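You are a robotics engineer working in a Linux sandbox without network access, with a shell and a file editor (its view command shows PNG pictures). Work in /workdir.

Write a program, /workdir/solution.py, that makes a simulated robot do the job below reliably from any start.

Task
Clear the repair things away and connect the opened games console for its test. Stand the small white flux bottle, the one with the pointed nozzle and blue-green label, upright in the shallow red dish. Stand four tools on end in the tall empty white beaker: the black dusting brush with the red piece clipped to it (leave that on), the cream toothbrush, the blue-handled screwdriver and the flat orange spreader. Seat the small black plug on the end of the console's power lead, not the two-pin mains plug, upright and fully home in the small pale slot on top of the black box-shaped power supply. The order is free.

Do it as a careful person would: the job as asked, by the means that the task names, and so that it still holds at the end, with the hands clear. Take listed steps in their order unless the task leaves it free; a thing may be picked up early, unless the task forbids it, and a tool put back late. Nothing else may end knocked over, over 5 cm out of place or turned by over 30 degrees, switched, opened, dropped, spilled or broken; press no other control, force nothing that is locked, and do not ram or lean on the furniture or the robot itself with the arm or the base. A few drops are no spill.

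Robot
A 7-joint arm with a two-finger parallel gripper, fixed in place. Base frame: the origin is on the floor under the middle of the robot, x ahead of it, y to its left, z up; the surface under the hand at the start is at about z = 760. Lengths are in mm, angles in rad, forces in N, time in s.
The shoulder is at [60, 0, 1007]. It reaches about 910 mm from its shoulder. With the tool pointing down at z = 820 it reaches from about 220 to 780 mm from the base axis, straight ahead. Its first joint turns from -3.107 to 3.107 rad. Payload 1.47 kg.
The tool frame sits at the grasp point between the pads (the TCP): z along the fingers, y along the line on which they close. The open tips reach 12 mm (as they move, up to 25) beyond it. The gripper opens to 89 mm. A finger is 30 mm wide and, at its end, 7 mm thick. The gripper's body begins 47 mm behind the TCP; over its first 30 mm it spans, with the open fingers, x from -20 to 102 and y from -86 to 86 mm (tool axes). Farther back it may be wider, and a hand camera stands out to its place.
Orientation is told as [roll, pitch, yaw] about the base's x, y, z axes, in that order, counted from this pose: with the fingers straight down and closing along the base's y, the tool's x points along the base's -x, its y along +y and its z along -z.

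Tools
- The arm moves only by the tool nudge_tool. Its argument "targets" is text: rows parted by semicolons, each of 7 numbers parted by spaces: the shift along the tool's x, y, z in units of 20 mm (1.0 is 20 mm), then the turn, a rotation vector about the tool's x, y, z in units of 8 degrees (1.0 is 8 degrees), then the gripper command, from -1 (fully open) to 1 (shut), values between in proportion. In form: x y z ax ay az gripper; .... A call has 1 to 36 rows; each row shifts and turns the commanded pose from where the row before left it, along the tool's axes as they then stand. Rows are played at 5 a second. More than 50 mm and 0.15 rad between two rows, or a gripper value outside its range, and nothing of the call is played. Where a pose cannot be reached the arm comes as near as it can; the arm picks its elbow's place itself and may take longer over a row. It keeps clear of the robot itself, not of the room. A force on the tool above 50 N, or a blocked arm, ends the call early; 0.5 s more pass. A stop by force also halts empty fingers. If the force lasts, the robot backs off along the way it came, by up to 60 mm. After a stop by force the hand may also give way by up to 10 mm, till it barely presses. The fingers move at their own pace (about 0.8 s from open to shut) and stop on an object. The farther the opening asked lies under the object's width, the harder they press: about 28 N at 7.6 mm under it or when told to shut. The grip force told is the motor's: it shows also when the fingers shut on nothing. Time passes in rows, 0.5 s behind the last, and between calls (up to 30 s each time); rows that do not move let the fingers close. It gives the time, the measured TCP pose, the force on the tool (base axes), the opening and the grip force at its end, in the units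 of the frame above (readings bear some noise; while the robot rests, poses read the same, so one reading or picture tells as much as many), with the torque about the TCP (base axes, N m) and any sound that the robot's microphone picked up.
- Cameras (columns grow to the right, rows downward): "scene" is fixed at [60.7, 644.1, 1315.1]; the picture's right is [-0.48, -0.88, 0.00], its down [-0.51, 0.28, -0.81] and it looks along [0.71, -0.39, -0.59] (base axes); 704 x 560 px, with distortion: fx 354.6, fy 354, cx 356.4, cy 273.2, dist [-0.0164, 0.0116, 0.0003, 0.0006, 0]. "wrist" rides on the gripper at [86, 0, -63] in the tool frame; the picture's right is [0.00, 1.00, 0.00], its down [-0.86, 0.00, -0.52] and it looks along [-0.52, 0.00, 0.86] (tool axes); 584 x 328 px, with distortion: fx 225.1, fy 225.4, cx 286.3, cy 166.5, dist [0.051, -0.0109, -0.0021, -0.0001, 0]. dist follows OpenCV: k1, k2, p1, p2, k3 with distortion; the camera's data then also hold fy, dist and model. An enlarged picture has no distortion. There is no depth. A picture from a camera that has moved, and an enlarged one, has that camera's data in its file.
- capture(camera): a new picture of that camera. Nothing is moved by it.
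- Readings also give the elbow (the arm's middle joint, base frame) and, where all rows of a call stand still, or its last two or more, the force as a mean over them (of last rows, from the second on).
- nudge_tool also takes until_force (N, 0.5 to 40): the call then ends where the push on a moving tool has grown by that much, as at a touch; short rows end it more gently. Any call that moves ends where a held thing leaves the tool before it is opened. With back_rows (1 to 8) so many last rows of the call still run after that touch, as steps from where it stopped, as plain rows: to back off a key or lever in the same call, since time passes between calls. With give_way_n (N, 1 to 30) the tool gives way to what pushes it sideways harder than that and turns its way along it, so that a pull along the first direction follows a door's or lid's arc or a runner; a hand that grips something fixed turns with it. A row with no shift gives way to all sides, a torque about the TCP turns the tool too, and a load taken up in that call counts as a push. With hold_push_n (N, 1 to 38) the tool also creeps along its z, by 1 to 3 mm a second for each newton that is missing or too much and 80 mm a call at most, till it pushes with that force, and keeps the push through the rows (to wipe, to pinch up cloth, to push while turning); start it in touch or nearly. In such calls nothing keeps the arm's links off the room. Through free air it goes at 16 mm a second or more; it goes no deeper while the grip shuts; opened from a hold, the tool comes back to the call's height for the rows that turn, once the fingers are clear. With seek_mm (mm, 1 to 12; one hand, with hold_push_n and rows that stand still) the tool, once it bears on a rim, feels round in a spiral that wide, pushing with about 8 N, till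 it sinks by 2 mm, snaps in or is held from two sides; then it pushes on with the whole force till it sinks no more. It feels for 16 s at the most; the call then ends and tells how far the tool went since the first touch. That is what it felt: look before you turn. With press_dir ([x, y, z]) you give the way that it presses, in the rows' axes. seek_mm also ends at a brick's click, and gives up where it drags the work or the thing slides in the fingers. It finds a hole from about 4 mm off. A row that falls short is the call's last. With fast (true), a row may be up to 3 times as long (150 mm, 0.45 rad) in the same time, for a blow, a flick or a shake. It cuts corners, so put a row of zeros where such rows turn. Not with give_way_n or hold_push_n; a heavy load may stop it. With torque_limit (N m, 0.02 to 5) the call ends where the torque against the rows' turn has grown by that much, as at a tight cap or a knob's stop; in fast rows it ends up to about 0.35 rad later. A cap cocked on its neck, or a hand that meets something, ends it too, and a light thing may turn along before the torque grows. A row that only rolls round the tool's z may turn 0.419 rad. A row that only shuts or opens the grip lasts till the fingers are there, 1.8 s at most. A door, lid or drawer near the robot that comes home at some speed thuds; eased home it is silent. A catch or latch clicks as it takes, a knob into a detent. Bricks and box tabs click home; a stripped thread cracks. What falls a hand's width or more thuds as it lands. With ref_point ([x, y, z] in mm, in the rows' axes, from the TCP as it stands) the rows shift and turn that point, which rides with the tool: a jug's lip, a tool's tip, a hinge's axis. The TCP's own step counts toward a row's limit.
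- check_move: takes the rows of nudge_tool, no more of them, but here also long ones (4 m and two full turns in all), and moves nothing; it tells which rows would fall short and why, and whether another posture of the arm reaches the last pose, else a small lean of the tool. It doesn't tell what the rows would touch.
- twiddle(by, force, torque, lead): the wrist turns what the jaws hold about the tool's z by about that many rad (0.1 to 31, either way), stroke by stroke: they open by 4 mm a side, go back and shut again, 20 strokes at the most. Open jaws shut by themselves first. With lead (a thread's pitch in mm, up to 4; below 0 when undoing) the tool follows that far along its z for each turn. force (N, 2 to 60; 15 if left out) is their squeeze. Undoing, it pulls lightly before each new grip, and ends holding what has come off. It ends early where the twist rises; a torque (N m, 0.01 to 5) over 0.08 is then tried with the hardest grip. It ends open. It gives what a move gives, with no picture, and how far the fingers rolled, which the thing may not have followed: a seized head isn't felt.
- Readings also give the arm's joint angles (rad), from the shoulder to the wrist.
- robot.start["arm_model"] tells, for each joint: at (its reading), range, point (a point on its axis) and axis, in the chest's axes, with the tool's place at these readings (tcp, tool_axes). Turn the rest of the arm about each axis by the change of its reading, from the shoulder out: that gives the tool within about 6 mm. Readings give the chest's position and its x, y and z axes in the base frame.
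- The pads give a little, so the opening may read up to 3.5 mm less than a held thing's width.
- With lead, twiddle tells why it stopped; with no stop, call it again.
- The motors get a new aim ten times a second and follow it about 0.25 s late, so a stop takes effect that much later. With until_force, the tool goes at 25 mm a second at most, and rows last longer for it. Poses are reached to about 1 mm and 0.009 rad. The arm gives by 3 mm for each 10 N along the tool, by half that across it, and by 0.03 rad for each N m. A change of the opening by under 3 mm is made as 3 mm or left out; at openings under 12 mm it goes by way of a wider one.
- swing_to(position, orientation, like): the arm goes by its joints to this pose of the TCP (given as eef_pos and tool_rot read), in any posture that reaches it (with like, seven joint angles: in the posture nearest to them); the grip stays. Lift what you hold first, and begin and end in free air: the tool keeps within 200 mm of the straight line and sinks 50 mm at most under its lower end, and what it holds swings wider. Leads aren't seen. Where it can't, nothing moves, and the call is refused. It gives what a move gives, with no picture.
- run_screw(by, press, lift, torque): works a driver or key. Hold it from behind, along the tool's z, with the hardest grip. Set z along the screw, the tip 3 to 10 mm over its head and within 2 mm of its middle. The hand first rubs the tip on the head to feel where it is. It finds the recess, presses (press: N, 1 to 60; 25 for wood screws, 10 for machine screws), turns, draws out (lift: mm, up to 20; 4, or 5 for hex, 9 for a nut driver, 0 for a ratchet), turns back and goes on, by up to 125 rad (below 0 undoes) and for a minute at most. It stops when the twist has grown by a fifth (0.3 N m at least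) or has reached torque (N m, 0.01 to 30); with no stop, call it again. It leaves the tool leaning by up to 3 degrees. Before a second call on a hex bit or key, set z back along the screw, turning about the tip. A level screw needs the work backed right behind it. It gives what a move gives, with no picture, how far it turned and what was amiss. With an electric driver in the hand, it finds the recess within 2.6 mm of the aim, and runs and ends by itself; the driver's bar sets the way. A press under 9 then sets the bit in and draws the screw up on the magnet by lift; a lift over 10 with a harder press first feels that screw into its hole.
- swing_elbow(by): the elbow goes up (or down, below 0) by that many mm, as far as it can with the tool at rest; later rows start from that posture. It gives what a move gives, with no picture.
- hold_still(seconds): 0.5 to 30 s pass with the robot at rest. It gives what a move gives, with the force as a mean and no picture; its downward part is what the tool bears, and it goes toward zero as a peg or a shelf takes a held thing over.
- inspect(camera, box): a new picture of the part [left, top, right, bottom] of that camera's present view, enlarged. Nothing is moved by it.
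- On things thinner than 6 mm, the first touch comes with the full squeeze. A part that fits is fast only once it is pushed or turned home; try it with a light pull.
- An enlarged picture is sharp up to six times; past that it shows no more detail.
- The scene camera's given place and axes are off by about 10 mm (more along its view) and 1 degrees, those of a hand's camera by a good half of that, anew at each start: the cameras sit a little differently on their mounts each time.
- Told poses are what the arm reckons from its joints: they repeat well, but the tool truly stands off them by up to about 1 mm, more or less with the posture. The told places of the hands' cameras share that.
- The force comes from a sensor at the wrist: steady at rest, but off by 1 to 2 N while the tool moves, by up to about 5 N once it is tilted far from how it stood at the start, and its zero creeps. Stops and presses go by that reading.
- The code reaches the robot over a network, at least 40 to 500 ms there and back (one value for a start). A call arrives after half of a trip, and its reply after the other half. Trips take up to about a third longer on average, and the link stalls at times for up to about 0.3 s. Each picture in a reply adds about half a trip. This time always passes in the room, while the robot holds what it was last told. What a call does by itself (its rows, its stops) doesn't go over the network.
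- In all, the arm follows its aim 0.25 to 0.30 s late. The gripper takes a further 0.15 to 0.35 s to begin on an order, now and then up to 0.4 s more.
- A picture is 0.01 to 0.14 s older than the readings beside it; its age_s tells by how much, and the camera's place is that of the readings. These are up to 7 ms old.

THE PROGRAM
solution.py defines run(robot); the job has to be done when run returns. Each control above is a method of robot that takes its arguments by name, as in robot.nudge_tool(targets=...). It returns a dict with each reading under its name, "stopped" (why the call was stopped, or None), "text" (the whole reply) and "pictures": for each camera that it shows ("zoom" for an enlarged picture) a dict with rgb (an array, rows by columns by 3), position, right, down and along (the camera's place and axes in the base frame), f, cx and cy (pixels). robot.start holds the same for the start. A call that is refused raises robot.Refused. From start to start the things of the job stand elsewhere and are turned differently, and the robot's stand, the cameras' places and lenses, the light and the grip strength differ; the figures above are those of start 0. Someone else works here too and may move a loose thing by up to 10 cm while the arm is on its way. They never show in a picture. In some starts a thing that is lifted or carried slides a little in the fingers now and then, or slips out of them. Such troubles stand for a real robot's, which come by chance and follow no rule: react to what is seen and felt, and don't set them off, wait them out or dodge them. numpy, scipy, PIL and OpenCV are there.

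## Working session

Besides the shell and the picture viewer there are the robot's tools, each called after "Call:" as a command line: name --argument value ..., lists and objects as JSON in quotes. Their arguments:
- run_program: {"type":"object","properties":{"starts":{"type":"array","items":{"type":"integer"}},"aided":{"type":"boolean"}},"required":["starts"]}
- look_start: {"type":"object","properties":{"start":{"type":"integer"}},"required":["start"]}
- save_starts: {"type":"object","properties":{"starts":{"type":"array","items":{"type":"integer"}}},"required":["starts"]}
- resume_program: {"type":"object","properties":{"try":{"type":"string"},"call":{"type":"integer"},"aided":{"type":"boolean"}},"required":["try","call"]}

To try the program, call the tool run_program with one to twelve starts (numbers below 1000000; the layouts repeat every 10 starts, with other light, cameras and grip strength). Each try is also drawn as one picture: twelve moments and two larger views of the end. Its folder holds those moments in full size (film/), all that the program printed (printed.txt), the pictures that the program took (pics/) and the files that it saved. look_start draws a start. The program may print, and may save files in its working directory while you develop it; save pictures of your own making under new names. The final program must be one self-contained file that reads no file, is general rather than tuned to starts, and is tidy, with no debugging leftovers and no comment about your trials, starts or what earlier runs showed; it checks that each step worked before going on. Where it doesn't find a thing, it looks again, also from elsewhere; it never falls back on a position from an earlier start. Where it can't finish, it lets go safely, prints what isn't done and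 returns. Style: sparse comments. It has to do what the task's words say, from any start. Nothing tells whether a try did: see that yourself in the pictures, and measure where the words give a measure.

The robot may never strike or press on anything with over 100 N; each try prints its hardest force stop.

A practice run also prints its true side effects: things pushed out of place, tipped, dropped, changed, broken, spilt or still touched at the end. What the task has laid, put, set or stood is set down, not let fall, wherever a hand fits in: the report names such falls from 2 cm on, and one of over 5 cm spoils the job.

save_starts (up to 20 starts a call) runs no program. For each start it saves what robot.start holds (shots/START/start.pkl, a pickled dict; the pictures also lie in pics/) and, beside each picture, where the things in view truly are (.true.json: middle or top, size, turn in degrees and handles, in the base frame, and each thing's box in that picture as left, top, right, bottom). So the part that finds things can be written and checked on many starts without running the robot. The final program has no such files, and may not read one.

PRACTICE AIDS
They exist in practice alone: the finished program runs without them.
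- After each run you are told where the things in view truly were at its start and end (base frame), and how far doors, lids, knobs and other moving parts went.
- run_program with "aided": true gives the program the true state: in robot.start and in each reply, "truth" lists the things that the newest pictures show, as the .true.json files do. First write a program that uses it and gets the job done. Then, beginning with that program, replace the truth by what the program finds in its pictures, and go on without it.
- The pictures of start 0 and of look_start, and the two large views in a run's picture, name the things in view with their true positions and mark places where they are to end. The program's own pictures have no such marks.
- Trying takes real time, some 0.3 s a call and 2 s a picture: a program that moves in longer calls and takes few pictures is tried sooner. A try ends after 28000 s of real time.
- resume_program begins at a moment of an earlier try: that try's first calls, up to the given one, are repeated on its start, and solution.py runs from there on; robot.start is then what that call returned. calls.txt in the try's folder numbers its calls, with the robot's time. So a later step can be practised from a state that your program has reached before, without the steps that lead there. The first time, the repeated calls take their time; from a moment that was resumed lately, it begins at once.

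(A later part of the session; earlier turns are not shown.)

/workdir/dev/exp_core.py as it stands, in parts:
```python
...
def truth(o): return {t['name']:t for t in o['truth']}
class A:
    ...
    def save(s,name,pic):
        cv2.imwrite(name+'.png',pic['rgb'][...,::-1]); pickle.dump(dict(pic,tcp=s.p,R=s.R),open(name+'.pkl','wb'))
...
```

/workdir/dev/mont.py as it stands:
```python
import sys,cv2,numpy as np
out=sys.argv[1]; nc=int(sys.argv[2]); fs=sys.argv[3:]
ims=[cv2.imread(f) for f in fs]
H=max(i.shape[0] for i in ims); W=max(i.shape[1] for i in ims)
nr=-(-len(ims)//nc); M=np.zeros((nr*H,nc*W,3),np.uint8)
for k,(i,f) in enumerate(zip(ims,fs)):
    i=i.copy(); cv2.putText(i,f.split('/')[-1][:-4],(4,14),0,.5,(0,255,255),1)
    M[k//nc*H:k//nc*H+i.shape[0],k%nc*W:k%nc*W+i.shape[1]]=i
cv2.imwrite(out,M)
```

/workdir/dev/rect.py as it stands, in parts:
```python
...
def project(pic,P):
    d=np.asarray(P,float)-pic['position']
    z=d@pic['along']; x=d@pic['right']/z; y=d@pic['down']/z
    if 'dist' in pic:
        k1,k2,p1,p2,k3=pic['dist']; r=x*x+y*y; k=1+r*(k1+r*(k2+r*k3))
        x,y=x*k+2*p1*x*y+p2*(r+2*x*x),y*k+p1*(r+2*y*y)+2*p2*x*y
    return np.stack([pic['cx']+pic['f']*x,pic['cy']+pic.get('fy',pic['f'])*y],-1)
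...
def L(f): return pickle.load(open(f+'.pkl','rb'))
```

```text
swing [ 703.7   36.3 1056.6] err [-0.  0.  0.] like [ 0.17  0.37 -0.    1.41 -0.39  1.13  1.08] q [0.194, 0.372, -0.031, 1.41, -0.377, 1.122, 1.075] t 14.1 None gap 88.8 [0.0, 0.3, 0.1]
swing [ 421.1  -70.5 1071.7] err [ 0.2 -0.4  0.8] like [-0.52 -0.41 -0.    2.22  0.55  1.41 -1.77] q [-0.534, -0.405, 0.005, 2.213, 0.548, 1.414, -1.772] t 18.2 None gap 88.8 [0.4, 0.1, 0.6]
swing [ 425.5 -256.  1073. ] err [ 0.7 -0.   0.1] like [-0.61 -0.25  0.    2.05 -0.    1.17  0.  ] q [-0.627, -0.25, 0.016, 2.044, 0.003, 1.175, -0.005] t 21.1 None gap 88.8 [0.5, -0.3, 0.2]
scene [ 398.4  642.9 1470.8]

start 28: the program ran to its end; ended at 23 s after 14 calls; force stops 0; side effects: none; picture: runs/014_start28/film.png
truly, at the start (base frame, mm): flux bottle middle [394.0, 472.0, 803.0], turned -59.0 degrees; screw dish top [690.0, 110.0, 764.0], turned -90.0 degrees; dusting brush middle [818.0, 241.0, 769.0], turned -81.0 degrees; water beaker middle [298.0, -4.0, 825.0], turned -169.0 degrees; toothbrush middle [286.0, 418.0, 767.0], turned 110.0 degrees; torx screwdriver middle [443.0, 699.0, 767.0], turned 49.0 degrees; paste spreader middle [331.0, 239.0, 764.0], turned -146.0 degrees; console lead plug middle [688.0, 277.0, 771.0], turned -89.0 degrees; console power supply middle [560.0, 255.0, 784.0], turned 180.0 degrees; soldering station power key middle [640.0, 28.0, 846.0], slid to -0.0 (shut 0.0, open 2.0); soldering iron lead middle [530.0, -6.0, 769.0]; 12 V key middle [520.0, 258.0, 810.0], slid to -0.0 (shut 0.0, open 2.0); temperature dial middle [682.0, -24.0, 853.0], turned to -120.0 degrees (shut -120.0, open 120.0); practice board middle [605.0, 155.0, 770.0], turned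 -90.0 degrees; soldering station middle [670.0, 0.0, 802.0], turned -90.0 degrees; soldering iron middle [657.0, -115.0, 800.0], turned 0.0 degrees
truly, at the end (base frame, mm): flux bottle middle [394.0, 472.0, 803.0], turned -59.0 degrees; screw dish top [690.0, 110.0, 764.0], turned -90.0 degrees; dusting brush middle [818.0, 241.0, 769.0], turned -81.0 degrees; water beaker middle [298.0, -4.0, 825.0], turned -169.0 degrees; toothbrush middle [286.0, 418.0, 767.0], turned 110.0 degrees; torx screwdriver middle [443.0, 699.0, 767.0], turned 49.0 degrees; paste spreader middle [331.0, 239.0, 764.0], turned -146.0 degrees; console lead plug middle [688.0, 277.0, 771.0], turned -89.0 degrees; console power supply middle [560.0, 255.0, 784.0], turned 180.0 degrees; brass wool middle [620.0, -210.0, 782.0], slid to -0.0 (shut 0.0, open 12.0); brass wool tip cleaner middle [620.0, -210.0, 774.0], turned -90.0 degrees; soldering iron middle [657.0, -115.0, 800.0], turned 0.0 degrees; soldering iron stand middle [650.0, -115.0, 783.0], turned -90.0 degrees; soldering iron lead middle [530.0, -6.0, 769.0]; temperature dial middle [682.0, -24.0, 853.0], turned to -120.0 degrees (shut -120.0, open 120.0); soldering station power key middle [640.0, 28.0, 846.0], slid to -0.0 (shut 0.0, open 2.0)
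truly, parts that move: soldering station power key slides from 0 (shut) to 2 (open) mm: -0 at the start, -0 to -0 on the way, -0 at the end; 12 V key slides from 0 (shut) to 2 (open) mm: -0 at the start, -0 to -0 on the way, -0 at the end; temperature dial turns from -120 (shut) to 120 (open) degrees: -120 at the start, -120 to -120 on the way, -120 at the end; resistor box lid turns from 0 (shut) to 105 (open) degrees: -0 at the start, -0 to -0 on the way, -0 at the end; cooling fan rotor turns from 0 (shut) to 360 (open) degrees: -0 at the start, -0 to -0 on the way, -0 at the end; fume extractor key slides from 0 (shut) to 2 (open) mm: -0 at the start, -0 to -0 on the way, -0 at the end; brass wool slides from 0 (shut) to 12 (open) mm: -0 at the start, -0 to -0 on the way, -0 at the end
swing [ 217.4  345.7 1041.4] err [-0.4  0.2 -0.4] like [ 1.02 -0.55 -0.    2.43  0.27  1.02 -0.83] q [1.038, -0.552, -0.012, 2.424, 0.262, 1.019, -0.829] t 2.7 None gap 88.7 [0.4, 0.0, 0.1]
swing [ 408.1  575.8 1017.4] err [-0.5 -0.1 -0.2] like [ 1.07  0.29 -0.    1.77 -0.52  0.51  0.78] q [1.073, 0.29, -0.005, 1.775, -0.515, 0.513, 0.785] t 5.5 None gap 88.7 [0.1, 0.7, -0.3]
swing [ 353.9  253.1 1071.7] err [-0.2 -0.5 -0. ] like [ 1.02 -0.34  0.    2.16 -0.55  1.39  1.76] q [1.005, -0.353, 0.014, 2.175, -0.545, 1.377, 1.752] t 7.6 None gap 88.7 [0.4, 0.4, 0.1]
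swing [ 667.9  254.2 1061.7] err [0.5 0.1 0.1] like [ 0.28  0.35  0.    1.48  0.48  1.   -1.05] q [0.244, 0.349, 0.042, 1.475, 0.466, 0.995, -1.049] t 11.7 None gap 88.7 [0.3, 0.5, 0.2]
swing [ 703.7   36.3 1056.6] err [ 0.2  0.2 -0.1] like [ 0.17  0.37 -0.    1.41 -0.39  1.13  1.08] q [0.195, 0.375, -0.03, 1.405, -0.382, 1.129, 1.079] t 15.3 None gap 88.7 [0.4, 0.3, -0.2]
swing [ 421.1  -70.5 1071.7] err [-0.3  0.4  0.2] like [-0.52 -0.4  -0.    2.22  0.55  1.41 -1.77] q [-0.527, -0.408, 0.002, 2.218, 0.546, 1.41, -1.772] t 19.6 None gap 88.7 [0.3, 0.4, 0.3]
swing [ 425.5 -256.  1073. ] err [-0.2 -0.   0.1] like [-0.61 -0.25  0.    2.05 -0.    1.17  0.  ] q [-0.625, -0.251, 0.014, 2.046, 0.002, 1.175, 0.002] t 22.6 None gap 88.7 [0.2, 0.3, -0.2]
scene [ 228.   497.  1471.5]

start 29: the program ran to its end; ended at 22 s after 14 calls; force stops 0; side effects: none; picture: runs/014_start29/film.png
truly, at the start (base frame, mm): flux bottle middle [357.0, 640.0, 803.0], turned 113.0 degrees; screw dish top [690.0, 60.0, 764.0], turned -90.0 degrees; dusting brush middle [818.0, 191.0, 769.0], turned -81.0 degrees; water beaker middle [354.0, -125.0, 825.0], turned -86.0 degrees; toothbrush middle [268.0, 211.0, 767.0], turned -122.0 degrees; torx screwdriver middle [419.0, 496.0, 767.0], turned 132.0 degrees; paste spreader middle [308.0, 372.0, 764.0], turned 79.0 degrees; console lead plug middle [688.0, 227.0, 771.0], turned -89.0 degrees; console power supply middle [560.0, 205.0, 784.0], turned 180.0 degrees; alcohol bottle cap middle [524.0, 422.0, 924.0], turned -89.0 degrees; isopropyl alcohol bottle middle [524.0, 422.0, 844.0], turned -89.0 degrees; 12 V key middle [520.0, 208.0, 810.0], slid to -0.0 (shut 0.0, open 2.0); console front cover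 middle [580.0, 401.0, 785.0], turned -90.0 degrees; flux bottle nozzle cap middle [357.0, 640.0, 857.0], turned 113.0 degrees; cooling fan rotor middle [675.0, 363.0, 813.0], turned to -0.0 degrees (shut 0.0, open 360.0)
truly, at the end (base frame, mm): flux bottle middle [357.0, 640.0, 803.0], turned 113.0 degrees; screw dish top [690.0, 60.0, 764.0], turned -90.0 degrees; dusting brush middle [818.0, 191.0, 769.0], turned -81.0 degrees; water beaker middle [354.0, -125.0, 825.0], turned -86.0 degrees; toothbrush middle [268.0, 211.0, 767.0], turned -122.0 degrees; torx screwdriver middle [419.0, 496.0, 767.0], turned 132.0 degrees; paste spreader middle [308.0, 372.0, 764.0], turned 79.0 degrees; console lead plug middle [688.0, 227.0, 771.0], turned -89.0 degrees; console power supply middle [560.0, 205.0, 784.0], turned 180.0 degrees; brass wool middle [620.0, -260.0, 782.0], slid to -0.0 (shut 0.0, open 12.0); brass wool tip cleaner middle [620.0, -260.0, 774.0], turned -90.0 degrees; soldering iron middle [657.0, -165.0, 800.0], turned 0.0 degrees; soldering iron lead middle [530.0, -56.0, 769.0]; temperature dial middle [682.0, -74.0, 853.0], turned to -120.0 degrees (shut -120.0, open 120.0); soldering iron stand middle [650.0, -165.0, 783.0], turned -90.0 degrees; soldering station power key middle [640.0, -22.0, 846.0], slid to -0.0 (shut 0.0, open 2.0)
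truly, parts that move: 12 V key slides from 0 (shut) to 2 (open) mm: -0 at the start, -0 to -0 on the way, -0 at the end; cooling fan rotor turns from 0 (shut) to 360 (open) degrees: -0 at the start, -0 to -0 on the way, -0 at the end; resistor box lid turns from 0 (shut) to 105 (open) degrees: -0 at the start, -0 to -0 on the way, -0 at the end; near box latch turns from 0 (shut) to 90 (open) degrees: -0 at the start, -0 to -0 on the way, -0 at the end; soldering station power key slides from 0 (shut) to 2 (open) mm: -0 at the start, -0 to -0 on the way, -0 at the end; temperature dial turns from -120 (shut) to 120 (open) degrees: -120 at the start, -120 to -120 on the way, -120 at the end; fume extractor key slides from 0 (shut) to 2 (open) mm: -0 at the start, -0 to -0 on the way, -0 at the end; brass wool slides from 0 (shut) to 12 (open) mm: -0 at the start, -0 to -0 on the way, -0 at the end
swing [ 217.4  345.7 1041.4] err [0.3 0.1 0.3] like [ 1.03 -0.55 -0.    2.43  0.27  1.02 -0.83] q [1.025, -0.552, 0.0, 2.423, 0.267, 1.023, -0.834] t 2.5 None gap 88.7 [0.2, 0.0, 0.1]
swing [ 408.1  575.8 1017.4] err [-0.2  0.3 -0.5] like [ 1.07  0.29 -0.    1.77 -0.52  0.51  0.78] q [1.096, 0.291, -0.03, 1.773, -0.508, 0.511, 0.782] t 5.2 None gap 88.7 [-0.1, -0.1, -0.1]
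swing [ 353.9  253.1 1071.7] err [ 0.2 -0.   0.7] like [ 1.02 -0.34  0.    2.17 -0.55  1.39  1.76] q [0.983, -0.346, 0.033, 2.166, -0.538, 1.382, 1.744] t 7.4 None gap 88.7 [-0.2, -0.1, 0.2]
swing [ 667.9  254.2 1061.7] err [-0.   0.4  0.1] like [ 0.28  0.35  0.    1.48  0.48  1.   -1.05] q [0.244, 0.347, 0.045, 1.477, 0.457, 0.993, -1.04] t 11.5 None gap 88.7 [0.0, 0.1, 0.0]
swing [ 703.7   36.3 1056.6] err [-0.1  0.  -0.1] like [ 0.17  0.37 -0.    1.41 -0.39  1.13  1.08] q [0.19, 0.372, -0.028, 1.41, -0.377, 1.124, 1.073] t 14.7 None gap 88.7 [-0.1, 0.2, 0.0]
swing [ 421.1  -70.5 1071.7] err [-0.5  0.  -0.1] like [-0.53 -0.41 -0.    2.22  0.55  1.41 -1.77] q [-0.529, -0.408, 0.0, 2.218, 0.548, 1.41, -1.772] t 18.8 None gap 88.7 [-0.1, 0.1, 0.0]
swing [ 425.5 -256.  1073. ] err [-0.2 -0.  -0.1] like [-0.61 -0.25 -0.    2.05  0.    1.17 -0.  ] q [-0.63, -0.253, 0.017, 2.047, 0.002, 1.173, 0.0] t 21.7 None gap 88.7 [0.0, 0.2, 0.0]
scene [ 227.8  646.3 1471.6]
```

```bash
cd /workdir; python3 dev/mont.py v/m.png 3 runs/014_start23/s{0,1,2,3,4,5,6}.png runs/014_start26/s3.png runs/014_start28/s3.png
```

```text
(no output)
```

View /workdir/v/m.png

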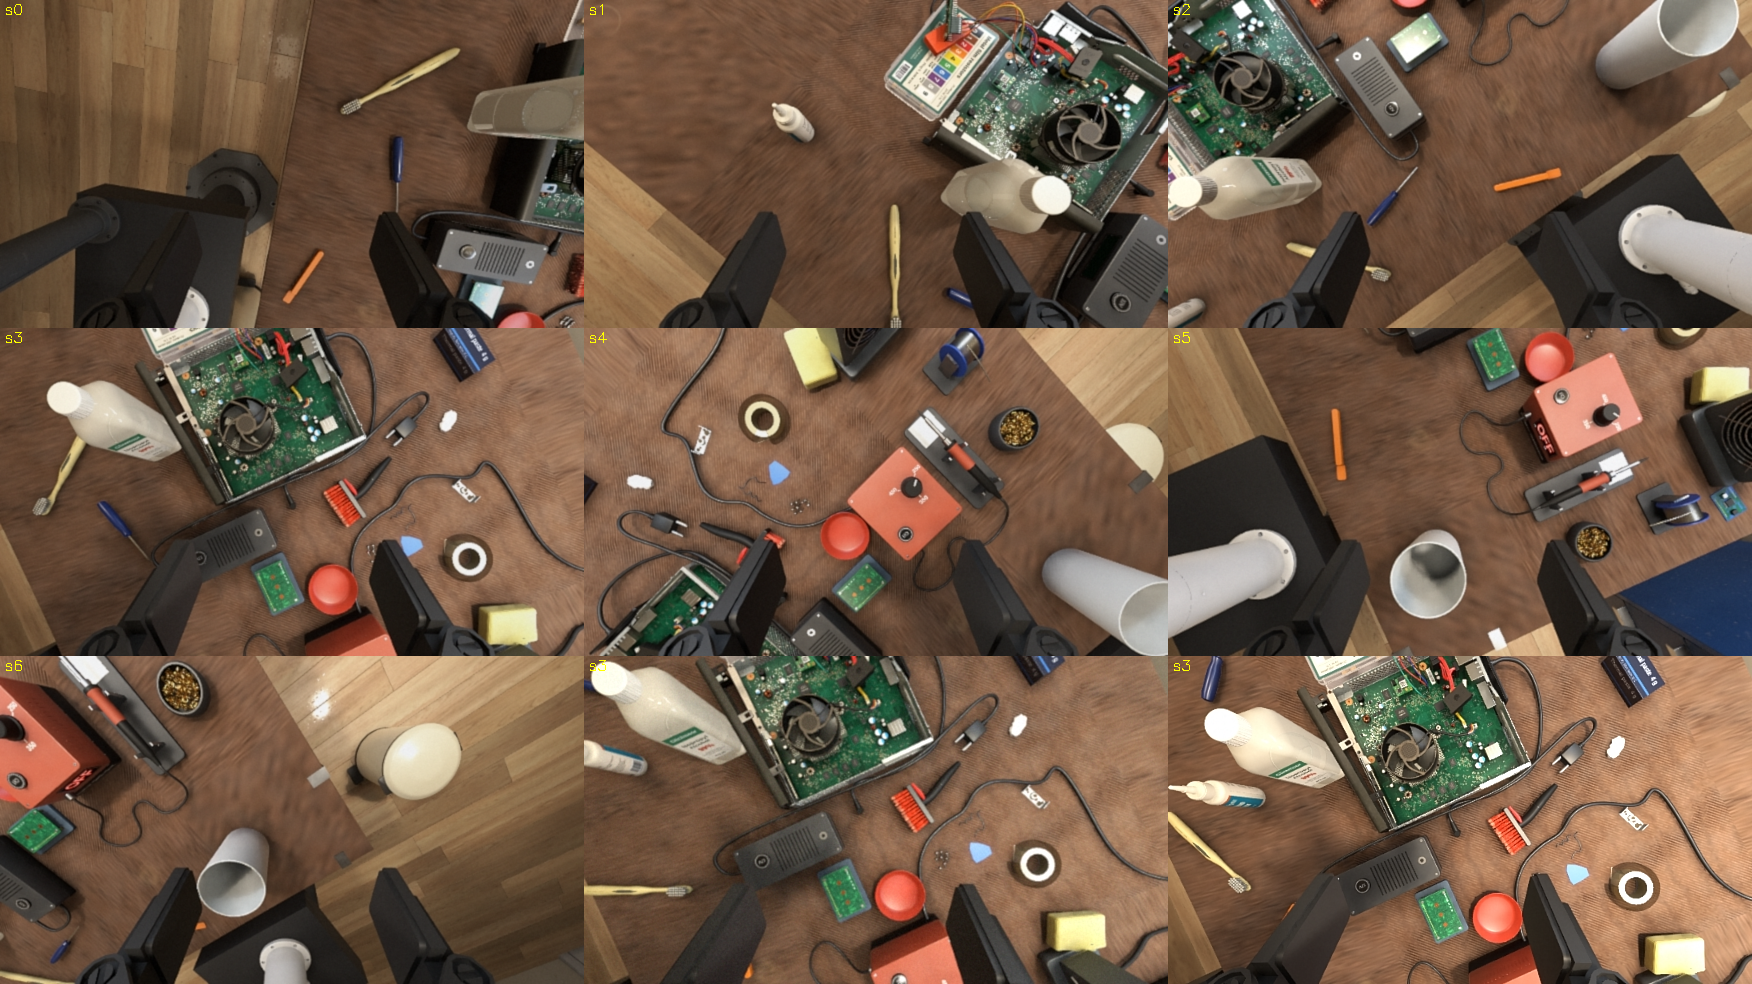

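```bash
cd /workdir; cat > dev/t2.py <<'E'
import sys,glob; sys.path.insert(0,'dev')
from rect import *
for d in sorted(glob.glob('runs/014_*')):
    out=[]
    for i in range(7):
        pic=L(f'{d}/s{i}')
        X,Y=np.meshgrid(np.arange(280,900,6),np.arange(-200,750,6)); uv=project(pic,np.stack([X,Y,0*X+760],-1)).reshape(-1,2)
        ok=(uv[:,0]>0)&(uv[:,0]<583)&(uv[:,1]>0)&(uv[:,1]<327); uv=uv[ok].astype(int)
        c=cv2.GaussianBlur(pic['rgb'],(0,0),1)[uv[:,1],uv[:,0]].astype(float)+1
        a=np.log(c[:,0]/c[:,1]); b=np.log(c[:,1]/c[:,2])
        m=np.array([.35,.28]); 
        for r in(.2,.12,.07,.07): k=np.hypot(a-m[0],b-m[1])<r; m=np.array([np.median(a[k]),np.median(b[k])])
        out.append('%.2f %.2f %3d|'%(m[0],m[1],np.median(c[k,1])))
    print(d[-2:],*out)
E
python3 dev/t2.py
```

```text
t1 0.39 0.34  74| 0.39 0.33  83| 0.38 0.32  88| 0.38 0.32  84| 0.36 0.30  88| 0.38 0.32  78| 0.37 0.31  86|
20 0.35 0.34  70| 0.36 0.35  65| 0.35 0.33  74| 0.35 0.34  67| 0.33 0.31  86| 0.34 0.32  85| 0.34 0.33  71|
22 0.37 0.33  81| 0.37 0.33  80| 0.37 0.33  82| 0.36 0.32  81| 0.35 0.30 100| 0.36 0.31  96| 0.35 0.31  97|
23 0.34 0.31  69| 0.34 0.31  72| 0.33 0.29  80| 0.33 0.29  73| 0.32 0.27  84| 0.33 0.29  82| 0.32 0.28  79|
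24 0.33 0.33  83| 0.34 0.33  79| 0.33 0.32  81| 0.32 0.31  84| 0.31 0.30  90| 0.32 0.30  95| 0.32 0.31  83|
25 0.28 0.23  64| 0.28 0.24  66| 0.28 0.22  70| 0.27 0.21  71| 0.26 0.20  93| 0.28 0.21  80| 0.27 0.21  78|
26 0.32 0.30  81| 0.33 0.31  71| 0.32 0.30  78| 0.31 0.29  82| 0.31 0.28  88| 0.32 0.30  76| 0.31 0.28  88|
27 0.31 0.33  76| 0.32 0.32  78| 0.32 0.32  75| 0.30 0.31  78| 0.30 0.29  99| 0.31 0.31  85| 0.31 0.31  84|
28 0.35 0.33  89| 0.36 0.33  81| 0.36 0.33  85| 0.34 0.31  93| 0.34 0.31  99| 0.35 0.32  98| 0.34 0.31  98|
29 0.34 0.31  75| 0.34 0.31  77| 0.34 0.30  72| 0.33 0.29  82| 0.32 0.27  91| 0.33 0.29  87| 0.33 0.29  86|
```

```bash
mkdir -p /workdir/dev/src; cd /workdir; cat > dev/src/00_base.py <<'E'
"""Stand the repair tools in the beaker and the flux bottle in the dish, and plug the console in.

Lengths are in mm and angles in rad. Places are in the base frame unless a name says otherwise.
"""
from dataclasses import dataclass, field
from itertools import combinations, product

import cv2
import numpy as np
from scipy import ndimage
from scipy.optimize import least_squares
from scipy.spatial.transform import Rotation

DEG = np.pi / 180
UP = np.array([0., 0., 1.])
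TABLE = 760.
SHOULDER = np.array([60., 0., 1007.])

OPEN = 89.
TOOL_DOWN = np.diag([-1., 1., -1.])
CAMERA = np.array([86., 0., -63.])
CAMERA_AXES = np.array([[0., 1., 0.], [-.8558, 0., -.5174], [-.5174, 0., .8558]]).T


class Trouble(Exception):
    """A step did not work out."""


def unit(v):
    return v / np.linalg.norm(v, axis=-1, keepdims=True)


def heading(angle):
    return np.stack([np.cos(angle), np.sin(angle), np.zeros_like(angle, float)], -1)


def bearing(v):
    return np.arctan2(v[1], v[0])


def wrap(angle):
    return (angle + np.pi) % (2 * np.pi) - np.pi


def apart(a, b):
    return np.hypot(a[0] - b[0], a[1] - b[1])


def at_height(p, z):
    return np.array([p[0], p[1], z], float)


def turn(vector):
    return Rotation.from_rotvec(vector).as_matrix()


def turn_between(a, b):
    axis = np.cross(a, b)
    sine = np.linalg.norm(axis)
    return turn(axis / max(sine, 1e-9) * np.arctan2(sine, a @ b))


def hand(azimuth, tilt=0., roll=0.):
    """Tool axes with the camera on the side `azimuth` and the fingers tilted towards that side."""
    ahead = heading(azimuth)
    x = np.cos(tilt) * ahead + np.sin(tilt) * UP
    z = np.sin(tilt) * ahead - np.cos(tilt) * UP
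    return turn(roll * ahead) @ np.stack([x, np.cross(z, x), z], 1)


def tip_reach(gap):
    """How far the finger tips stand beyond the TCP."""
    return np.sqrt(55 ** 2 - (35.5 - (OPEN - gap) / 2) ** 2) - 29.9
E
cat > dev/src/10_view.py <<'E'


# ---------------------------------------------------------------- pictures

WOOD = np.array([.33, .31])


def ramp(x, zero, one):
    return np.clip((x - zero) / (one - zero), 0, 1)


def band(x, low, high, soft):
    return ramp(x, low - soft, low + soft) * ramp(x, high + soft, high - soft)


# Colour classes over log(red / green), log(green / blue) and log brightness relative to the bench.
COLOURS = {
    'wood': lambda a, b, v: band(a, .21, .47, .03) * band(b - a, -.14, .1, .03) * band(v, -1.2, .6, .1),
    'pale': lambda a, b, v: band(a, -.1, .2, .04) * band(b, -.1, .36, .05) * ramp(v, -.05, .25),
    'dark': lambda a, b, v: band(a, -.2, .17, .05) * band(b, -.25, .2, .05) * ramp(v, .35, .1),
    'cream': lambda a, b, v: band(a, -.02, .17, .03) * band(b, .26, .8, .05) * ramp(v, .25, .5),
    'orange': lambda a, b, v: band(a, .35, .95, .06) * ramp(b, .5, .65) * ramp(v, -.1, .2),
    'red': lambda a, b, v: ramp(a, .52, .66) * ramp(b - a, -.15, -.3),
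    'blue': lambda a, b, v: ramp(b, -.15, -.4) * ramp(a, -.7, -.5) * ramp(v, .6, .3),
    'teal': lambda a, b, v: ramp(a, -.2, -.45) * band(b, -.35, .12, .06),
}


class View:
    """A picture with its camera, and with colours measured against the bench top."""

    def __init__(self, picture, tcp, axes, gap, white=None):
        self.rgb = picture['rgb']
        self.focal = np.array([picture['f'], picture.get('fy', picture['f'])])
        self.centre = np.array([picture['cx'], picture['cy']])
        self.dist = np.array(picture.get('dist', np.zeros(5)), float)
        self.told_place = np.array(picture['position'], float)
        self.told_axes = np.array([picture[k] for k in ('right', 'down', 'along')], float).T
        self.tcp, self.tool = tcp, axes
        self.mount = axes @ CAMERA_AXES
        self.correct(np.zeros(6))
        self.clear = self._beside_fingers(gap)
        logs = np.log(cv2.GaussianBlur(self.rgb.astype(np.float32), (0, 0), .6) + 2)
        self.tone = np.stack([logs[..., 0] - logs[..., 1], logs[..., 1] - logs[..., 2], logs[..., 1]])
        self.white = self._white_balance() if white is None else white
        self.tone -= self.white[:, None, None].astype(np.float32)
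        self.maps = {}

    def correct(self, error):
        self.place = self.told_place + self.mount @ error[:3]
        self.axes = turn(self.mount @ error[3:]) @ self.told_axes

    def _beside_fingers(self, gap):
        mask = np.ones(self.rgb.shape[:2], np.uint8)
        for side in (-1, 1):
            corners = [(x, side * (gap / 2 + y), z) for x in (-17, 19) for y, z in
                       ((-3, tip_reach(gap) + 4), (13, tip_reach(gap) + 4), (-3, -42), (48, -32))]
            pixels = self.project(self.tcp + np.array(corners) @ self.tool.T, distort=False)
            cv2.fillConvexPoly(mask, cv2.convexHull(pixels.astype(np.int32)), 0)
        return mask

    def _white_balance(self):
        tone = self.tone[:, self.clear > 0][:, ::5]
        chroma = WOOD
        for radius in (.14, .1, .06, .06):
            near = np.hypot(tone[0] - chroma[0], tone[1] - chroma[1]) < radius
            if near.sum() < 50:
                return np.array([0, 0, np.median(tone[2])])
            chroma = np.median(tone[:2, near], axis=1)
        return np.append(chroma - WOOD, np.median(tone[2, near]))

    def project(self, points, distort=True):
        local = (points - self.place) @ self.axes
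        depth = np.maximum(local[..., 2], 1)
        x, y = local[..., 0] / depth, local[..., 1] / depth
        if distort and self.dist.any():
            k1, k2, p1, p2, k3 = self.dist
            r = np.minimum(x * x + y * y, 3)
            k = 1 + r * (k1 + r * (k2 + r * k3))
            x, y = (x * k + 2 * p1 * x * y + p2 * (r + 2 * x * x),
                    y * k + 2 * p2 * x * y + p1 * (r + 2 * y * y))
        return np.clip(np.stack([x, y], -1) * self.focal + self.centre, -1e4, 1e4)

    def sight(self, pixels):
        """Directions of pixels in the camera's axes."""
        flat = ((np.reshape(pixels, (-1, 1, 2)) - self.centre) / self.focal).astype(float)
        flat = cv2.undistortPoints(flat, np.eye(3), self.dist)[:, 0]
        return unit(np.column_stack([flat, np.ones(len(flat))]))

    def colour(self, name):
        if name not in self.maps:
            self.maps[name] = self.tone[2] if name == 'light' else COLOURS[name](*self.tone)
        return self.maps[name]

    def sample(self, name, points):
        """A colour class at these points, NaN where the picture does not show them."""
        pixels = self.project(points).astype(np.float32)
        image = np.where(self.clear > 0, self.colour(name), np.nan).astype(np.float32)
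        flat = pixels.reshape(-1, 2)
        padded = np.resize(flat, (-(-len(flat) // 1000), 1000, 2))
        values = cv2.remap(image, padded, None, cv2.INTER_LINEAR, borderValue=np.nan)
        return values.ravel()[:len(flat)].reshape(pixels.shape[:-1])


def camera_error(views):
    """Shift and turn of the hand camera on its mount, from features that overlapping views share."""
    sift, matcher = cv2.SIFT_create(2500, contrastThreshold=.015), cv2.BFMatcher()
    features = []
    for view in views:
        grey = cv2.cvtColor(view.rgb, cv2.COLOR_RGB2GRAY)
        keys, codes = sift.detectAndCompute(grey, view.clear)
        features.append((view.sight(np.array([k.pt for k in keys]) - .25), codes))
    pairs = []
    for i, j in combinations(range(len(views)), 2):
        found = matcher.knnMatch(features[i][1], features[j][1], 2)
        found = np.array([(m.queryIdx, m.trainIdx) for m, n in found if m.distance < .8 * n.distance])
        if len(found) > 5:
            pairs.append((views[i], views[j], features[i][0][found[:, 0]], features[j][0][found[:, 1]]))

    def crossings(error):
        for view in views:
            view.correct(error)
        misses, heights = [], []
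        for one, other, a, b in pairs:
            a, b, base = a @ one.axes.T, b @ other.axes.T, other.place - one.place
            normal = np.cross(a, b)
            square = (normal ** 2).sum(1) + 1e-9
            misses.append(normal @ base / np.sqrt(square))
            heights.append(one.place[2] + a[:, 2] * (np.cross(base, b) * normal).sum(1) / square - TABLE)
        return np.concatenate(misses), np.concatenate(heights)

    error = np.zeros(6)
    for limit in (15, 5, 2.5):
        miss, height = crossings(error)
        good = (np.abs(miss) < limit) & (height > -25) & (height < 180)
        flat = good & (np.abs(height) < limit + 1)

        def residuals(e):
            m, h = crossings(e)
            return np.concatenate([m[good], h[flat] / 2, e[:3] / 5, e[3:] / .01])
        error = least_squares(residuals, error, loss='soft_l1', f_scale=.7, x_scale=[1] * 3 + [.002] * 3).x
    crossings(error)
    return error
E
cat > dev/lab.py <<'E'
import glob,pickle,time,sys,os
for f in sorted(glob.glob('/workdir/dev/src/[0-2]*.py')): exec(compile(open(f).read(),f,'exec'))
np.set_printoptions(precision=2,suppress=True,linewidth=170)
def LV(f,gap=89,white=None):
    d=pickle.load(open(f+'.pkl','rb')); return View(d,d['tcp'],d['R'],d.get('gap',gap),white)
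def survey(d,cal=True):
    V=[LV(f'{d}/s{i}') for i in range(7)]
    if cal:
        if not os.path.exists(d+'/cal.npy'): np.save(d+'/cal.npy',camera_error(V))
        e=np.load(d+'/cal.npy')
        for v in V: v.correct(e)
    return V
def TR(d): return pickle.load(open(d+'/truth.pkl','rb'))
DIRS=sorted(glob.glob('/workdir/runs/014_*'))
E
cat > dev/t3.py <<'E'
exec(open('dev/lab.py').read())
for d in DIRS:
    V=survey(d,False); t=time.time(); e=camera_error(V); t=time.time()-t
    e1=camera_error([V[i] for i in(0,2,3,5)]); e2=camera_error([V[i] for i in(1,2,4,5,6)])
    print(d[-2:],e[:3],e[3:]/DEG,'|',(e1-e)[:3],(e1-e)[3:]/DEG,'|',(e2-e)[:3],(e2-e)[3:]/DEG,round(t,1))
E
python3 dev/t3.py
```

```text
t1 [ 3.89  2.97 -7.98] [-0.34 -0.91  0.03] | [0.29 0.72 0.6 ] [ 0.11 -0.03  0.  ] | [-0.27 -0.54  0.06] [-0.09  0.02 -0.01] 0.5
20 [-1.11  3.09  2.78] [-0.53  0.34  0.05] | [0.17 0.45 0.14] [-0.03 -0.06  0.03] | [ 0.55 -0.82 -0.51] [-0.08 -0.04 -0.02] 0.6
22 [ 4.06 -1.4  -1.09] [-0.06  0.54  0.24] | [-0.16  0.37  0.16] [0.06 0.02 0.01] | [ 0.26  0.31 -0.13] [ 0.03 -0.02 -0.01] 0.5
23 [ 0.7   3.25 -6.92] [ 0.32  0.22 -0.06] | [ 0.3   0.67 -0.06] [ 0.09 -0.05  0.05] | [ 0.03  0.1  -0.28] [-0.01  0.   -0.03] 0.5
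24 [ 8.56  1.83 -1.2 ] [ 0.03  0.11 -0.48] | [0.04 0.28 0.32] [ 0.04 -0.04  0.02] | [ 0.37  0.37 -0.32] [ 0.03 -0.02 -0.04] 0.6
25 [-2.68 -3.64 -1.19] [0.24 0.1  0.26] | [-0.6   0.55 -0.29] [ 0.04  0.05 -0.  ] | [ 0.16 -0.03 -0.17] [ 0.01 -0.01 -0.  ] 0.5
26 [ 7.33 -2.54  0.44] [ 0.25  0.17 -0.36] | [ 0.4  -0.3   0.39] [-0.05 -0.04  0.01] | [ 0.18  0.67 -0.15] [ 0.07  0.   -0.03] 0.6
27 [ 0.53 -2.46  0.22] [-0.01 -0.13  0.26] | [-0.04  1.85 -0.66] [ 0.26 -0.01 -0.08] | [-0.24  0.28 -0.6 ] [ 0.05 -0.03  0.01] 0.6
28 [11.   -0.69 -3.63] [-0.3  -0.44 -0.15] | [ 0.   -0.03 -0.32] [-0.01 -0.01 -0.  ] | [-0.09  0.67 -0.04] [ 0.07  0.02 -0.01] 0.5
29 [ 0.56 -1.31 -6.27] [ 0.31  0.07 -0.32] | [-1.09  0.08  6.48] [-0.01  0.18 -0.05] | [ 0.63  0.61 -0.39] [ 0.07 -0.08 -0.01] 0.6
```

```bash
cd /workdir; python3 - <<'E'
s=open('dev/src/10_view.py').read()
s=s.replace("for limit in (15, 5, 2.5):","for limit in (20, 8, 3, 2):").replace("(height > -25) & (height < 180)\n        flat = good & (np.abs(height) < limit + 1)","(height > -30) & (height < 180)\n        level = np.median(height[good & (height < 2 * limit)])\n        flat = good & (np.abs(height - level) < limit + 1)")
open('dev/src/10_view.py','w').write(s)
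E
cat >> dev/lab.py <<'E'
PAL={'wood':(30,50,80),'pale':(255,255,255),'dark':(110,110,110),'cream':(120,255,255),'orange':(0,140,255),'red':(0,0,255),'blue':(255,0,0),'teal':(200,200,0)}
def classes(v):
    im=np.zeros(v.rgb.shape,float)
    for k,c in PAL.items():
        w=v.colour(k)[...,None]; im=im*(1-w)+w*np.array(c)
    im[v.clear==0]=im[v.clear==0]*.3+(60,0,60)
    return im.astype(np.uint8)
def tile(ims,nc,out):
    H=max(i.shape[0] for i in ims); W=max(i.shape[1] for i in ims); M=np.zeros((-(-len(ims)//nc)*H,nc*W,3),np.uint8)
    for k,i in enumerate(ims): M[k//nc*H:k//nc*H+i.shape[0],k%nc*W:k%nc*W+i.shape[1]]=i if i.ndim==3 else i[...,None]
    cv2.imwrite(out,M)
E
cat > dev/t4.py <<'E'
exec(open('dev/lab.py').read())
ims=[classes(LV(f'runs/014_start{s}/s{i}')) for s,i in((23,0),(23,1),(23,2),(25,3),(25,4),(25,5),(28,2),(20,1),(1,2))]
tile(ims,3,'v/m.png')
E
python3 dev/t3.py | cut -c1-150; python3 dev/t4.py
```

```text
t1 [ 3.95  2.94 -8.01] [-0.34 -0.91  0.03] | [0.2  0.75 0.55] [ 0.11 -0.03  0.01] | [-0.27 -0.56  0.07] [-0.09  0.02 -0.02] 0.6
20 [-1.21  2.94  2.61] [-0.54  0.36  0.05] | [0.33 0.7  0.34] [-0.   -0.08  0.03] | [ 0.22 -0.8  -0.41] [-0.08 -0.   -0.02] 0.6
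22 [ 4.07 -1.52 -1.15] [-0.07  0.54  0.24] | [-0.17  0.36  0.08] [0.06 0.02 0.01] | [ 0.27  0.52 -0.09] [ 0.06 -0.02 -0.01] 0.5
23 [ 0.72  3.25 -6.97] [ 0.32  0.22 -0.06] | [ 0.24  0.73 -0.01] [ 0.09 -0.04  0.05] | [ 0.05  0.02 -0.21] [-0.01  0.   -0.03] 0.5
24 [ 8.54  1.76 -1.25] [ 0.02  0.12 -0.47] | [-0.01  0.16  0.32] [ 0.03 -0.04  0.01] | [ 0.44  0.55 -0.31] [ 0.05 -0.03 -0.05] 0.6
25 [-2.72 -3.61 -1.2 ] [0.25 0.11 0.26] | [-0.47  0.63 -0.3 ] [0.04 0.04 0.  ] | [ 0.04  0.06 -0.1 ] [0.02 0.   0.  ] 0.5
26 [ 7.24 -2.55  0.4 ] [ 0.25  0.17 -0.35] | [ 0.22 -0.13  0.33] [-0.03 -0.02  0.01] | [ 0.22  0.55 -0.21] [ 0.06 -0.   -0.04] 0.7
27 [ 0.61 -2.53  0.2 ] [-0.02 -0.14  0.26] | [-0.03  1.88 -0.59] [ 0.27 -0.01 -0.09] | [-0.29  0.52 -0.63] [ 0.07 -0.03  0.01] 0.7
28 [11.   -0.68 -3.64] [-0.3  -0.44 -0.15] | [-0.   -0.1  -0.33] [-0.01 -0.01 -0.  ] | [-0.17  0.68 -0.  ] [ 0.08  0.03 -0.01] 0.6
29 [ 0.6  -1.14 -6.44] [ 0.33  0.06 -0.33] | [-0.92  0.11  0.62] [-0.01  0.13 -0.01] | [ 0.64  0.53 -0.28] [ 0.07 -0.08 -0.01] 0.8
```

View /workdir/v/m.png

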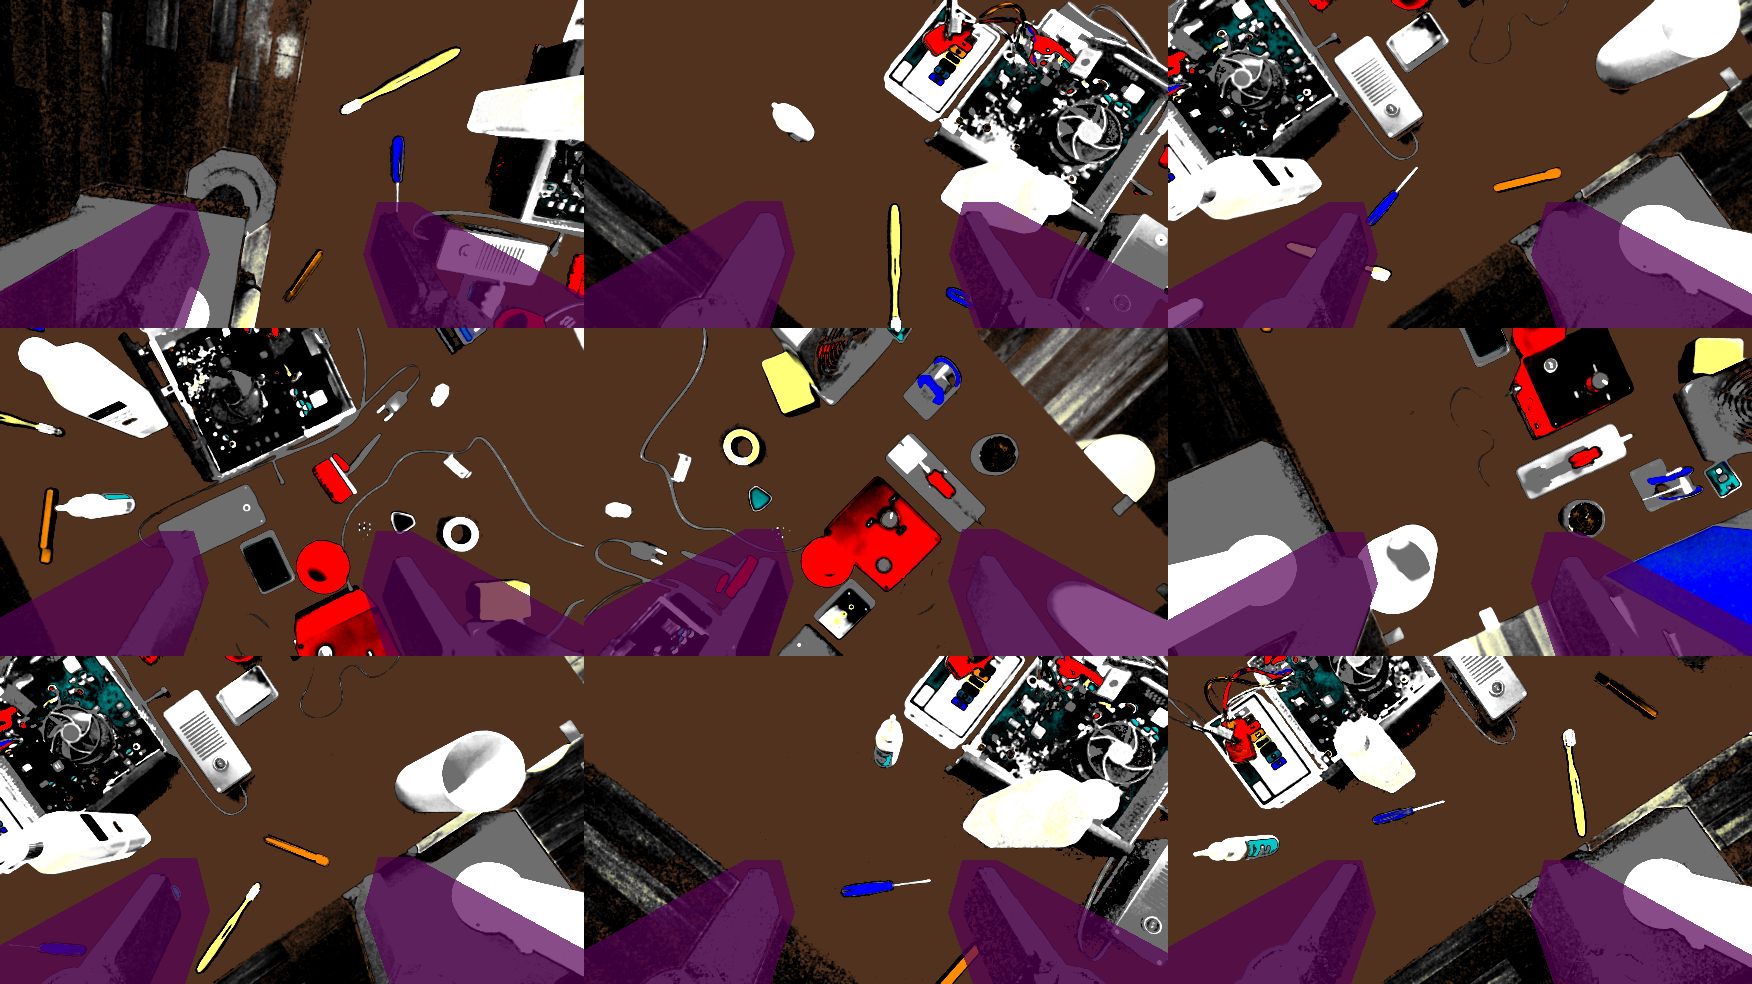

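```bash
cd /workdir; sed -i 's/(-3, -42), (48, -32))/(-3, -42), (29, -32))/' dev/src/10_view.py; cat > dev/t5.py <<'E'
exec(open('dev/lab.py').read())
S={}
for d in DIRS:
    V=survey(d); T=TR(d)
    def line(n,a,b,z,lat=0):
        t=T[n]; c=np.array(t['centre']); u=heading(t['yaw']*DEG); return np.array([at_height(c+u*s+np.cross(UP,u)*lat,z) for s in np.linspace(a,b,12)])
    dish=np.array(T['screw dish_top']['top']); br=np.array(T['dusting brush']['centre']); n=heading(9*DEG); l=np.cross(UP,n); bar=br+[-31,-8,0]
    P={'orange':line('paste spreader',-50,50,765),'cream':line('toothbrush',-30,85,767),'head':line('toothbrush',-88,-72,772),'blue':line('torx screwdriver',-58,0,768),'shaft':line('torx screwdriver',22,60,767),
       'dish':np.array([dish+heading(a)*r for a in np.arange(0,6.2,.5) for r in(5,18,30)])+[0,0,3],'bristle':np.array([at_height(bar-n*a+l*b,775) for a in(12,18,24) for b in np.linspace(-25,25,7)]),
       'beaker':np.array([at_height(T['water beaker']['centre'],z) for z in range(770,890,10)]),'flux':np.array([at_height(T['flux bottle']['centre'],z) for z in range(815,860,5)]),'label':np.array([at_height(T['flux bottle']['centre'],z) for z in range(765,800,3)]),
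       'psu':line('console power supply',-50,20,808,26),'plug':np.array([at_height(T['console lead plug']['centre'],775)+[0,y,0] for y in(-9,-6,-3,0,3)])}
    for v in V:
        for k,p in P.items():
            uv=np.round(v.project(p)).astype(int); ok=(uv[:,0]>=0)&(uv[:,0]<584)&(uv[:,1]>=0)&(uv[:,1]<328); uv=uv[ok]; uv=uv[v.clear[uv[:,1],uv[:,0]]>0]
            S.setdefault(k,[]).append(v.tone[:,uv[:,1],uv[:,0]].T)
for k,s in S.items():
    s=np.concatenate(s); s=np.column_stack([s,s[:,1]-s[:,0]]); print('%8s'%k,len(s),*[n+str(np.percentile(s[:,i],[3,10,50,90,97])) for i,n in enumerate(['a','b','v','b-a'])])
E
python3 dev/t5.py
```

```text
  orange 373 a[0.33 0.39 0.51 0.66 0.67] b[0.43 0.52 0.69 1.06 1.16] v[0.02 0.18 0.57 0.69 0.75] b-a[0.04 0.09 0.19 0.42 0.49]
   cream 354 a[0.03 0.06 0.11 0.14 0.16] b[0.27 0.3  0.4  0.45 0.48] v[0.22 0.44 0.83 1.   1.05] b-a[0.2  0.24 0.29 0.33 0.35]
    head 353 a[0.04 0.05 0.07 0.1  0.11] b[0.12 0.13 0.16 0.18 0.2 ] v[0.01 0.19 0.54 0.65 0.7 ] b-a[0.05 0.06 0.09 0.11 0.12]
    blue 325 a[-0.21 -0.18 -0.06  0.03  0.11] b[-0.59 -0.56 -0.37 -0.12  0.17] v[-1.17 -0.74 -0.33  0.36  0.74] b-a[-0.46 -0.4  -0.32 -0.12  0.08]
   shaft 303 a[0.04 0.08 0.18 0.27 0.31] b[0.06 0.1  0.23 0.33 0.35] v[-0.32 -0.22  0.15  0.64  0.87] b-a[-0.02  0.    0.04  0.09  0.1 ]
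    dish 1376 a[0.16 0.42 0.68 0.92 1.05] b[0.09 0.12 0.23 0.33 0.39] v[-0.32 -0.12  0.24  0.56  0.76] b-a[-0.66 -0.61 -0.47 -0.26 -0.03]
 bristle 359 a[0.86 0.95 1.14 1.31 1.39] b[0.29 0.32 0.52 0.73 0.82] v[-0.71 -0.6  -0.29 -0.    0.08] b-a[-0.78 -0.72 -0.6  -0.52 -0.48]
  beaker 378 a[0.01 0.02 0.04 0.07 0.09] b[0.04 0.05 0.11 0.14 0.15] v[-0.43 -0.23  0.33  0.65  0.73] b-a[0.   0.01 0.07 0.1  0.12]
    flux 216 a[0.02 0.05 0.09 0.15 0.19] b[0.11 0.13 0.17 0.27 0.3 ] v[0.15 0.38 0.73 0.99 1.04] b-a[0.05 0.06 0.09 0.12 0.14]
   label 336 a[-0.75 -0.24  0.09  0.2   0.24] b[-0.01  0.06  0.15  0.28  0.3 ] v[-0.64 -0.33  0.48  0.84  0.96] b-a[0.03 0.03 0.07 0.32 0.74]
     psu 507 a[-0.    0.02  0.05  0.08  0.1 ] b[-0.    0.03  0.09  0.13  0.14] v[-0.46 -0.4  -0.05  0.58  0.64] b-a[-0.01  0.01  0.04  0.06  0.08]
    plug 180 a[0.03 0.04 0.08 0.13 0.15] b[0.05 0.08 0.12 0.17 0.19] v[-1.07 -0.94 -0.54 -0.05  0.13] b-a[-0.03 -0.    0.04  0.08  0.09]
```

```bash
cd /workdir; python3 - <<'E'
import re
s=open('dev/src/10_view.py').read()
a=s.index("COLOURS = {"); b=s.index("class View")
s=s[:a]+'''COLOURS = {
    'wood': lambda a, b, v: band(a, .21, .47, .03) * band(b - a, -.14, .1, .03) * ramp(v, .75, .55),
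    'grey': lambda a, b, v: band(a, -.15, .2, .07) * band(b - a, -.12, .2, .04),
    'pale': lambda a, b, v: band(a, -.1, .21, .05) * band(b - a, -.1, .2, .04) * ramp(v, -.35, .1),
    'cream': lambda a, b, v: band(a, -.05, .21, .04) * ramp(b - a, .11, .22) * ramp(v, 0, .4),
    'orange': lambda a, b, v: ramp(a, .27, .36) * ramp(b, .4, .52) * ramp(b - a, -.15, 0) * ramp(v, -.4, -.1),
    'red': lambda a, b, v: ramp(a, .2, .4) * ramp(b - a, -.12, -.28),
    'blue': lambda a, b, v: ramp(b, .05, -.2) * ramp(b - a, -.03, -.18),
    'teal': lambda a, b, v: ramp(a, -.05, -.3) * band(b, -.35, .2, .06),
}


'''+s[b:]
open('dev/src/10_view.py','w').write(s)
s=open('dev/lab.py').read().replace("'pale':(255,255,255),'dark':(110,110,110),","'grey':(110,110,110),'pale':(255,255,255),")
open('dev/lab.py','w').write(s)
E
ls runs/00[3-9]*/*.png runs/01[01]*/*.png | grep -v -E "full|film" | sed 's/runs.//' | awk -F/ '{a[$1]=a[$1]" "$2} END{for(k in a) print k,a[k]}' | sed 's/.png//g' | sort
```

```text
003_start4  a_plug a_wide b_psu b_slot c_brush c_plug d_brush e_brush e_plug f_brush f_plug g_brush g_plug
004_start4  flux_bottle p1 p2 p2w paste_spreader s1 s2 s3 screw_dish toothbrush torx_screwdriver water_beaker
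005_start9  beaker pas_done pas_hang pas_hover pas_in pas_lift pas_pre pas_sc s0 too_done too_hang too_hover too_in too_lift too_pre too_sc tor_done tor_hang tor_hover tor_in tor_lift tor_pre tor_sc
006_start4  hand_x hand_y held lift lift2 lift_sc over over_sc pre pre2 s0
007_start4  open over over_sc seek touch up up_sc
008_start4  d11 d5 d8 open over seek up
009_start4  d15 d22 d30 d38 open up
011_start0  b_done b_hang b_held b_hover b_in b_in0 b_lift b_look b_open b_out b_pre b_pre2 b_sc f_done f_held f_in f_lift f_look f_over f_over2 f_pre f_sc s0
```

```bash
cd /workdir; cat > dev/t6.py <<'E'
exec(open('dev/lab.py').read())
T=TR('runs/014_start24'); ims=[]
def strip(f,n,z,L,W,res=.2,gap=89):
    v=LV(f,gap); t=T[n]; c=np.array(t['centre']); u=heading(t['yaw']*DEG); w=np.cross(UP,u)
    a,b=np.meshgrid(np.arange(-L,L,res),np.arange(W,-W,-res)); P=at_height(c,z)+a[...,None]*u+b[...,None]*w
    uv=v.project(P).astype(np.float32); im=cv2.remap(v.rgb,uv,None,cv2.INTER_CUBIC)[...,::-1].copy()
    for x in range(-int(L)//10*10+10,int(L),10): i=int((x+L)/res); cv2.line(im,(i,0),(i,8),(255,255,255)); cv2.putText(im,str(x),(i+2,16),0,.35,(0,255,255))
    for y in range(-int(W)//10*10+10,int(W),10): i=int((W-y)/res); cv2.line(im,(0,i),(8,i),(255,255,255))
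    print(n,v.place-c); return im
d='runs/004_start4/'
ims=[strip(d+'paste_spreader','paste spreader',765,110,20),strip(d+'toothbrush','toothbrush',767,110,20),strip(d+'torx_screwdriver','torx screwdriver',767,110,20)]
tile(ims,1,'v/a.png')
tile([cv2.imread(f) for f in (d+'flux_bottle.png','runs/011_start0/f_look.png','runs/006_start4/pre.png','runs/006_start4/over.png','runs/005_start9/pas_pre.png','runs/005_start9/too_done.png')],2,'v/b.png')
a,b=cv2.imread('v/a.png'),cv2.imread('v/b.png'); a=cv2.copyMakeBorder(a,0,0,0,b.shape[1]-a.shape[1],0); cv2.imwrite('v/m.png',np.vstack([a,b]))
E
python3 dev/t6.py
```

```text
paste spreader [101.6 -19.  171.5]
toothbrush [ 31.7  99.8 170.8]
torx screwdriver [ 83.1  62.4 171.1]
```

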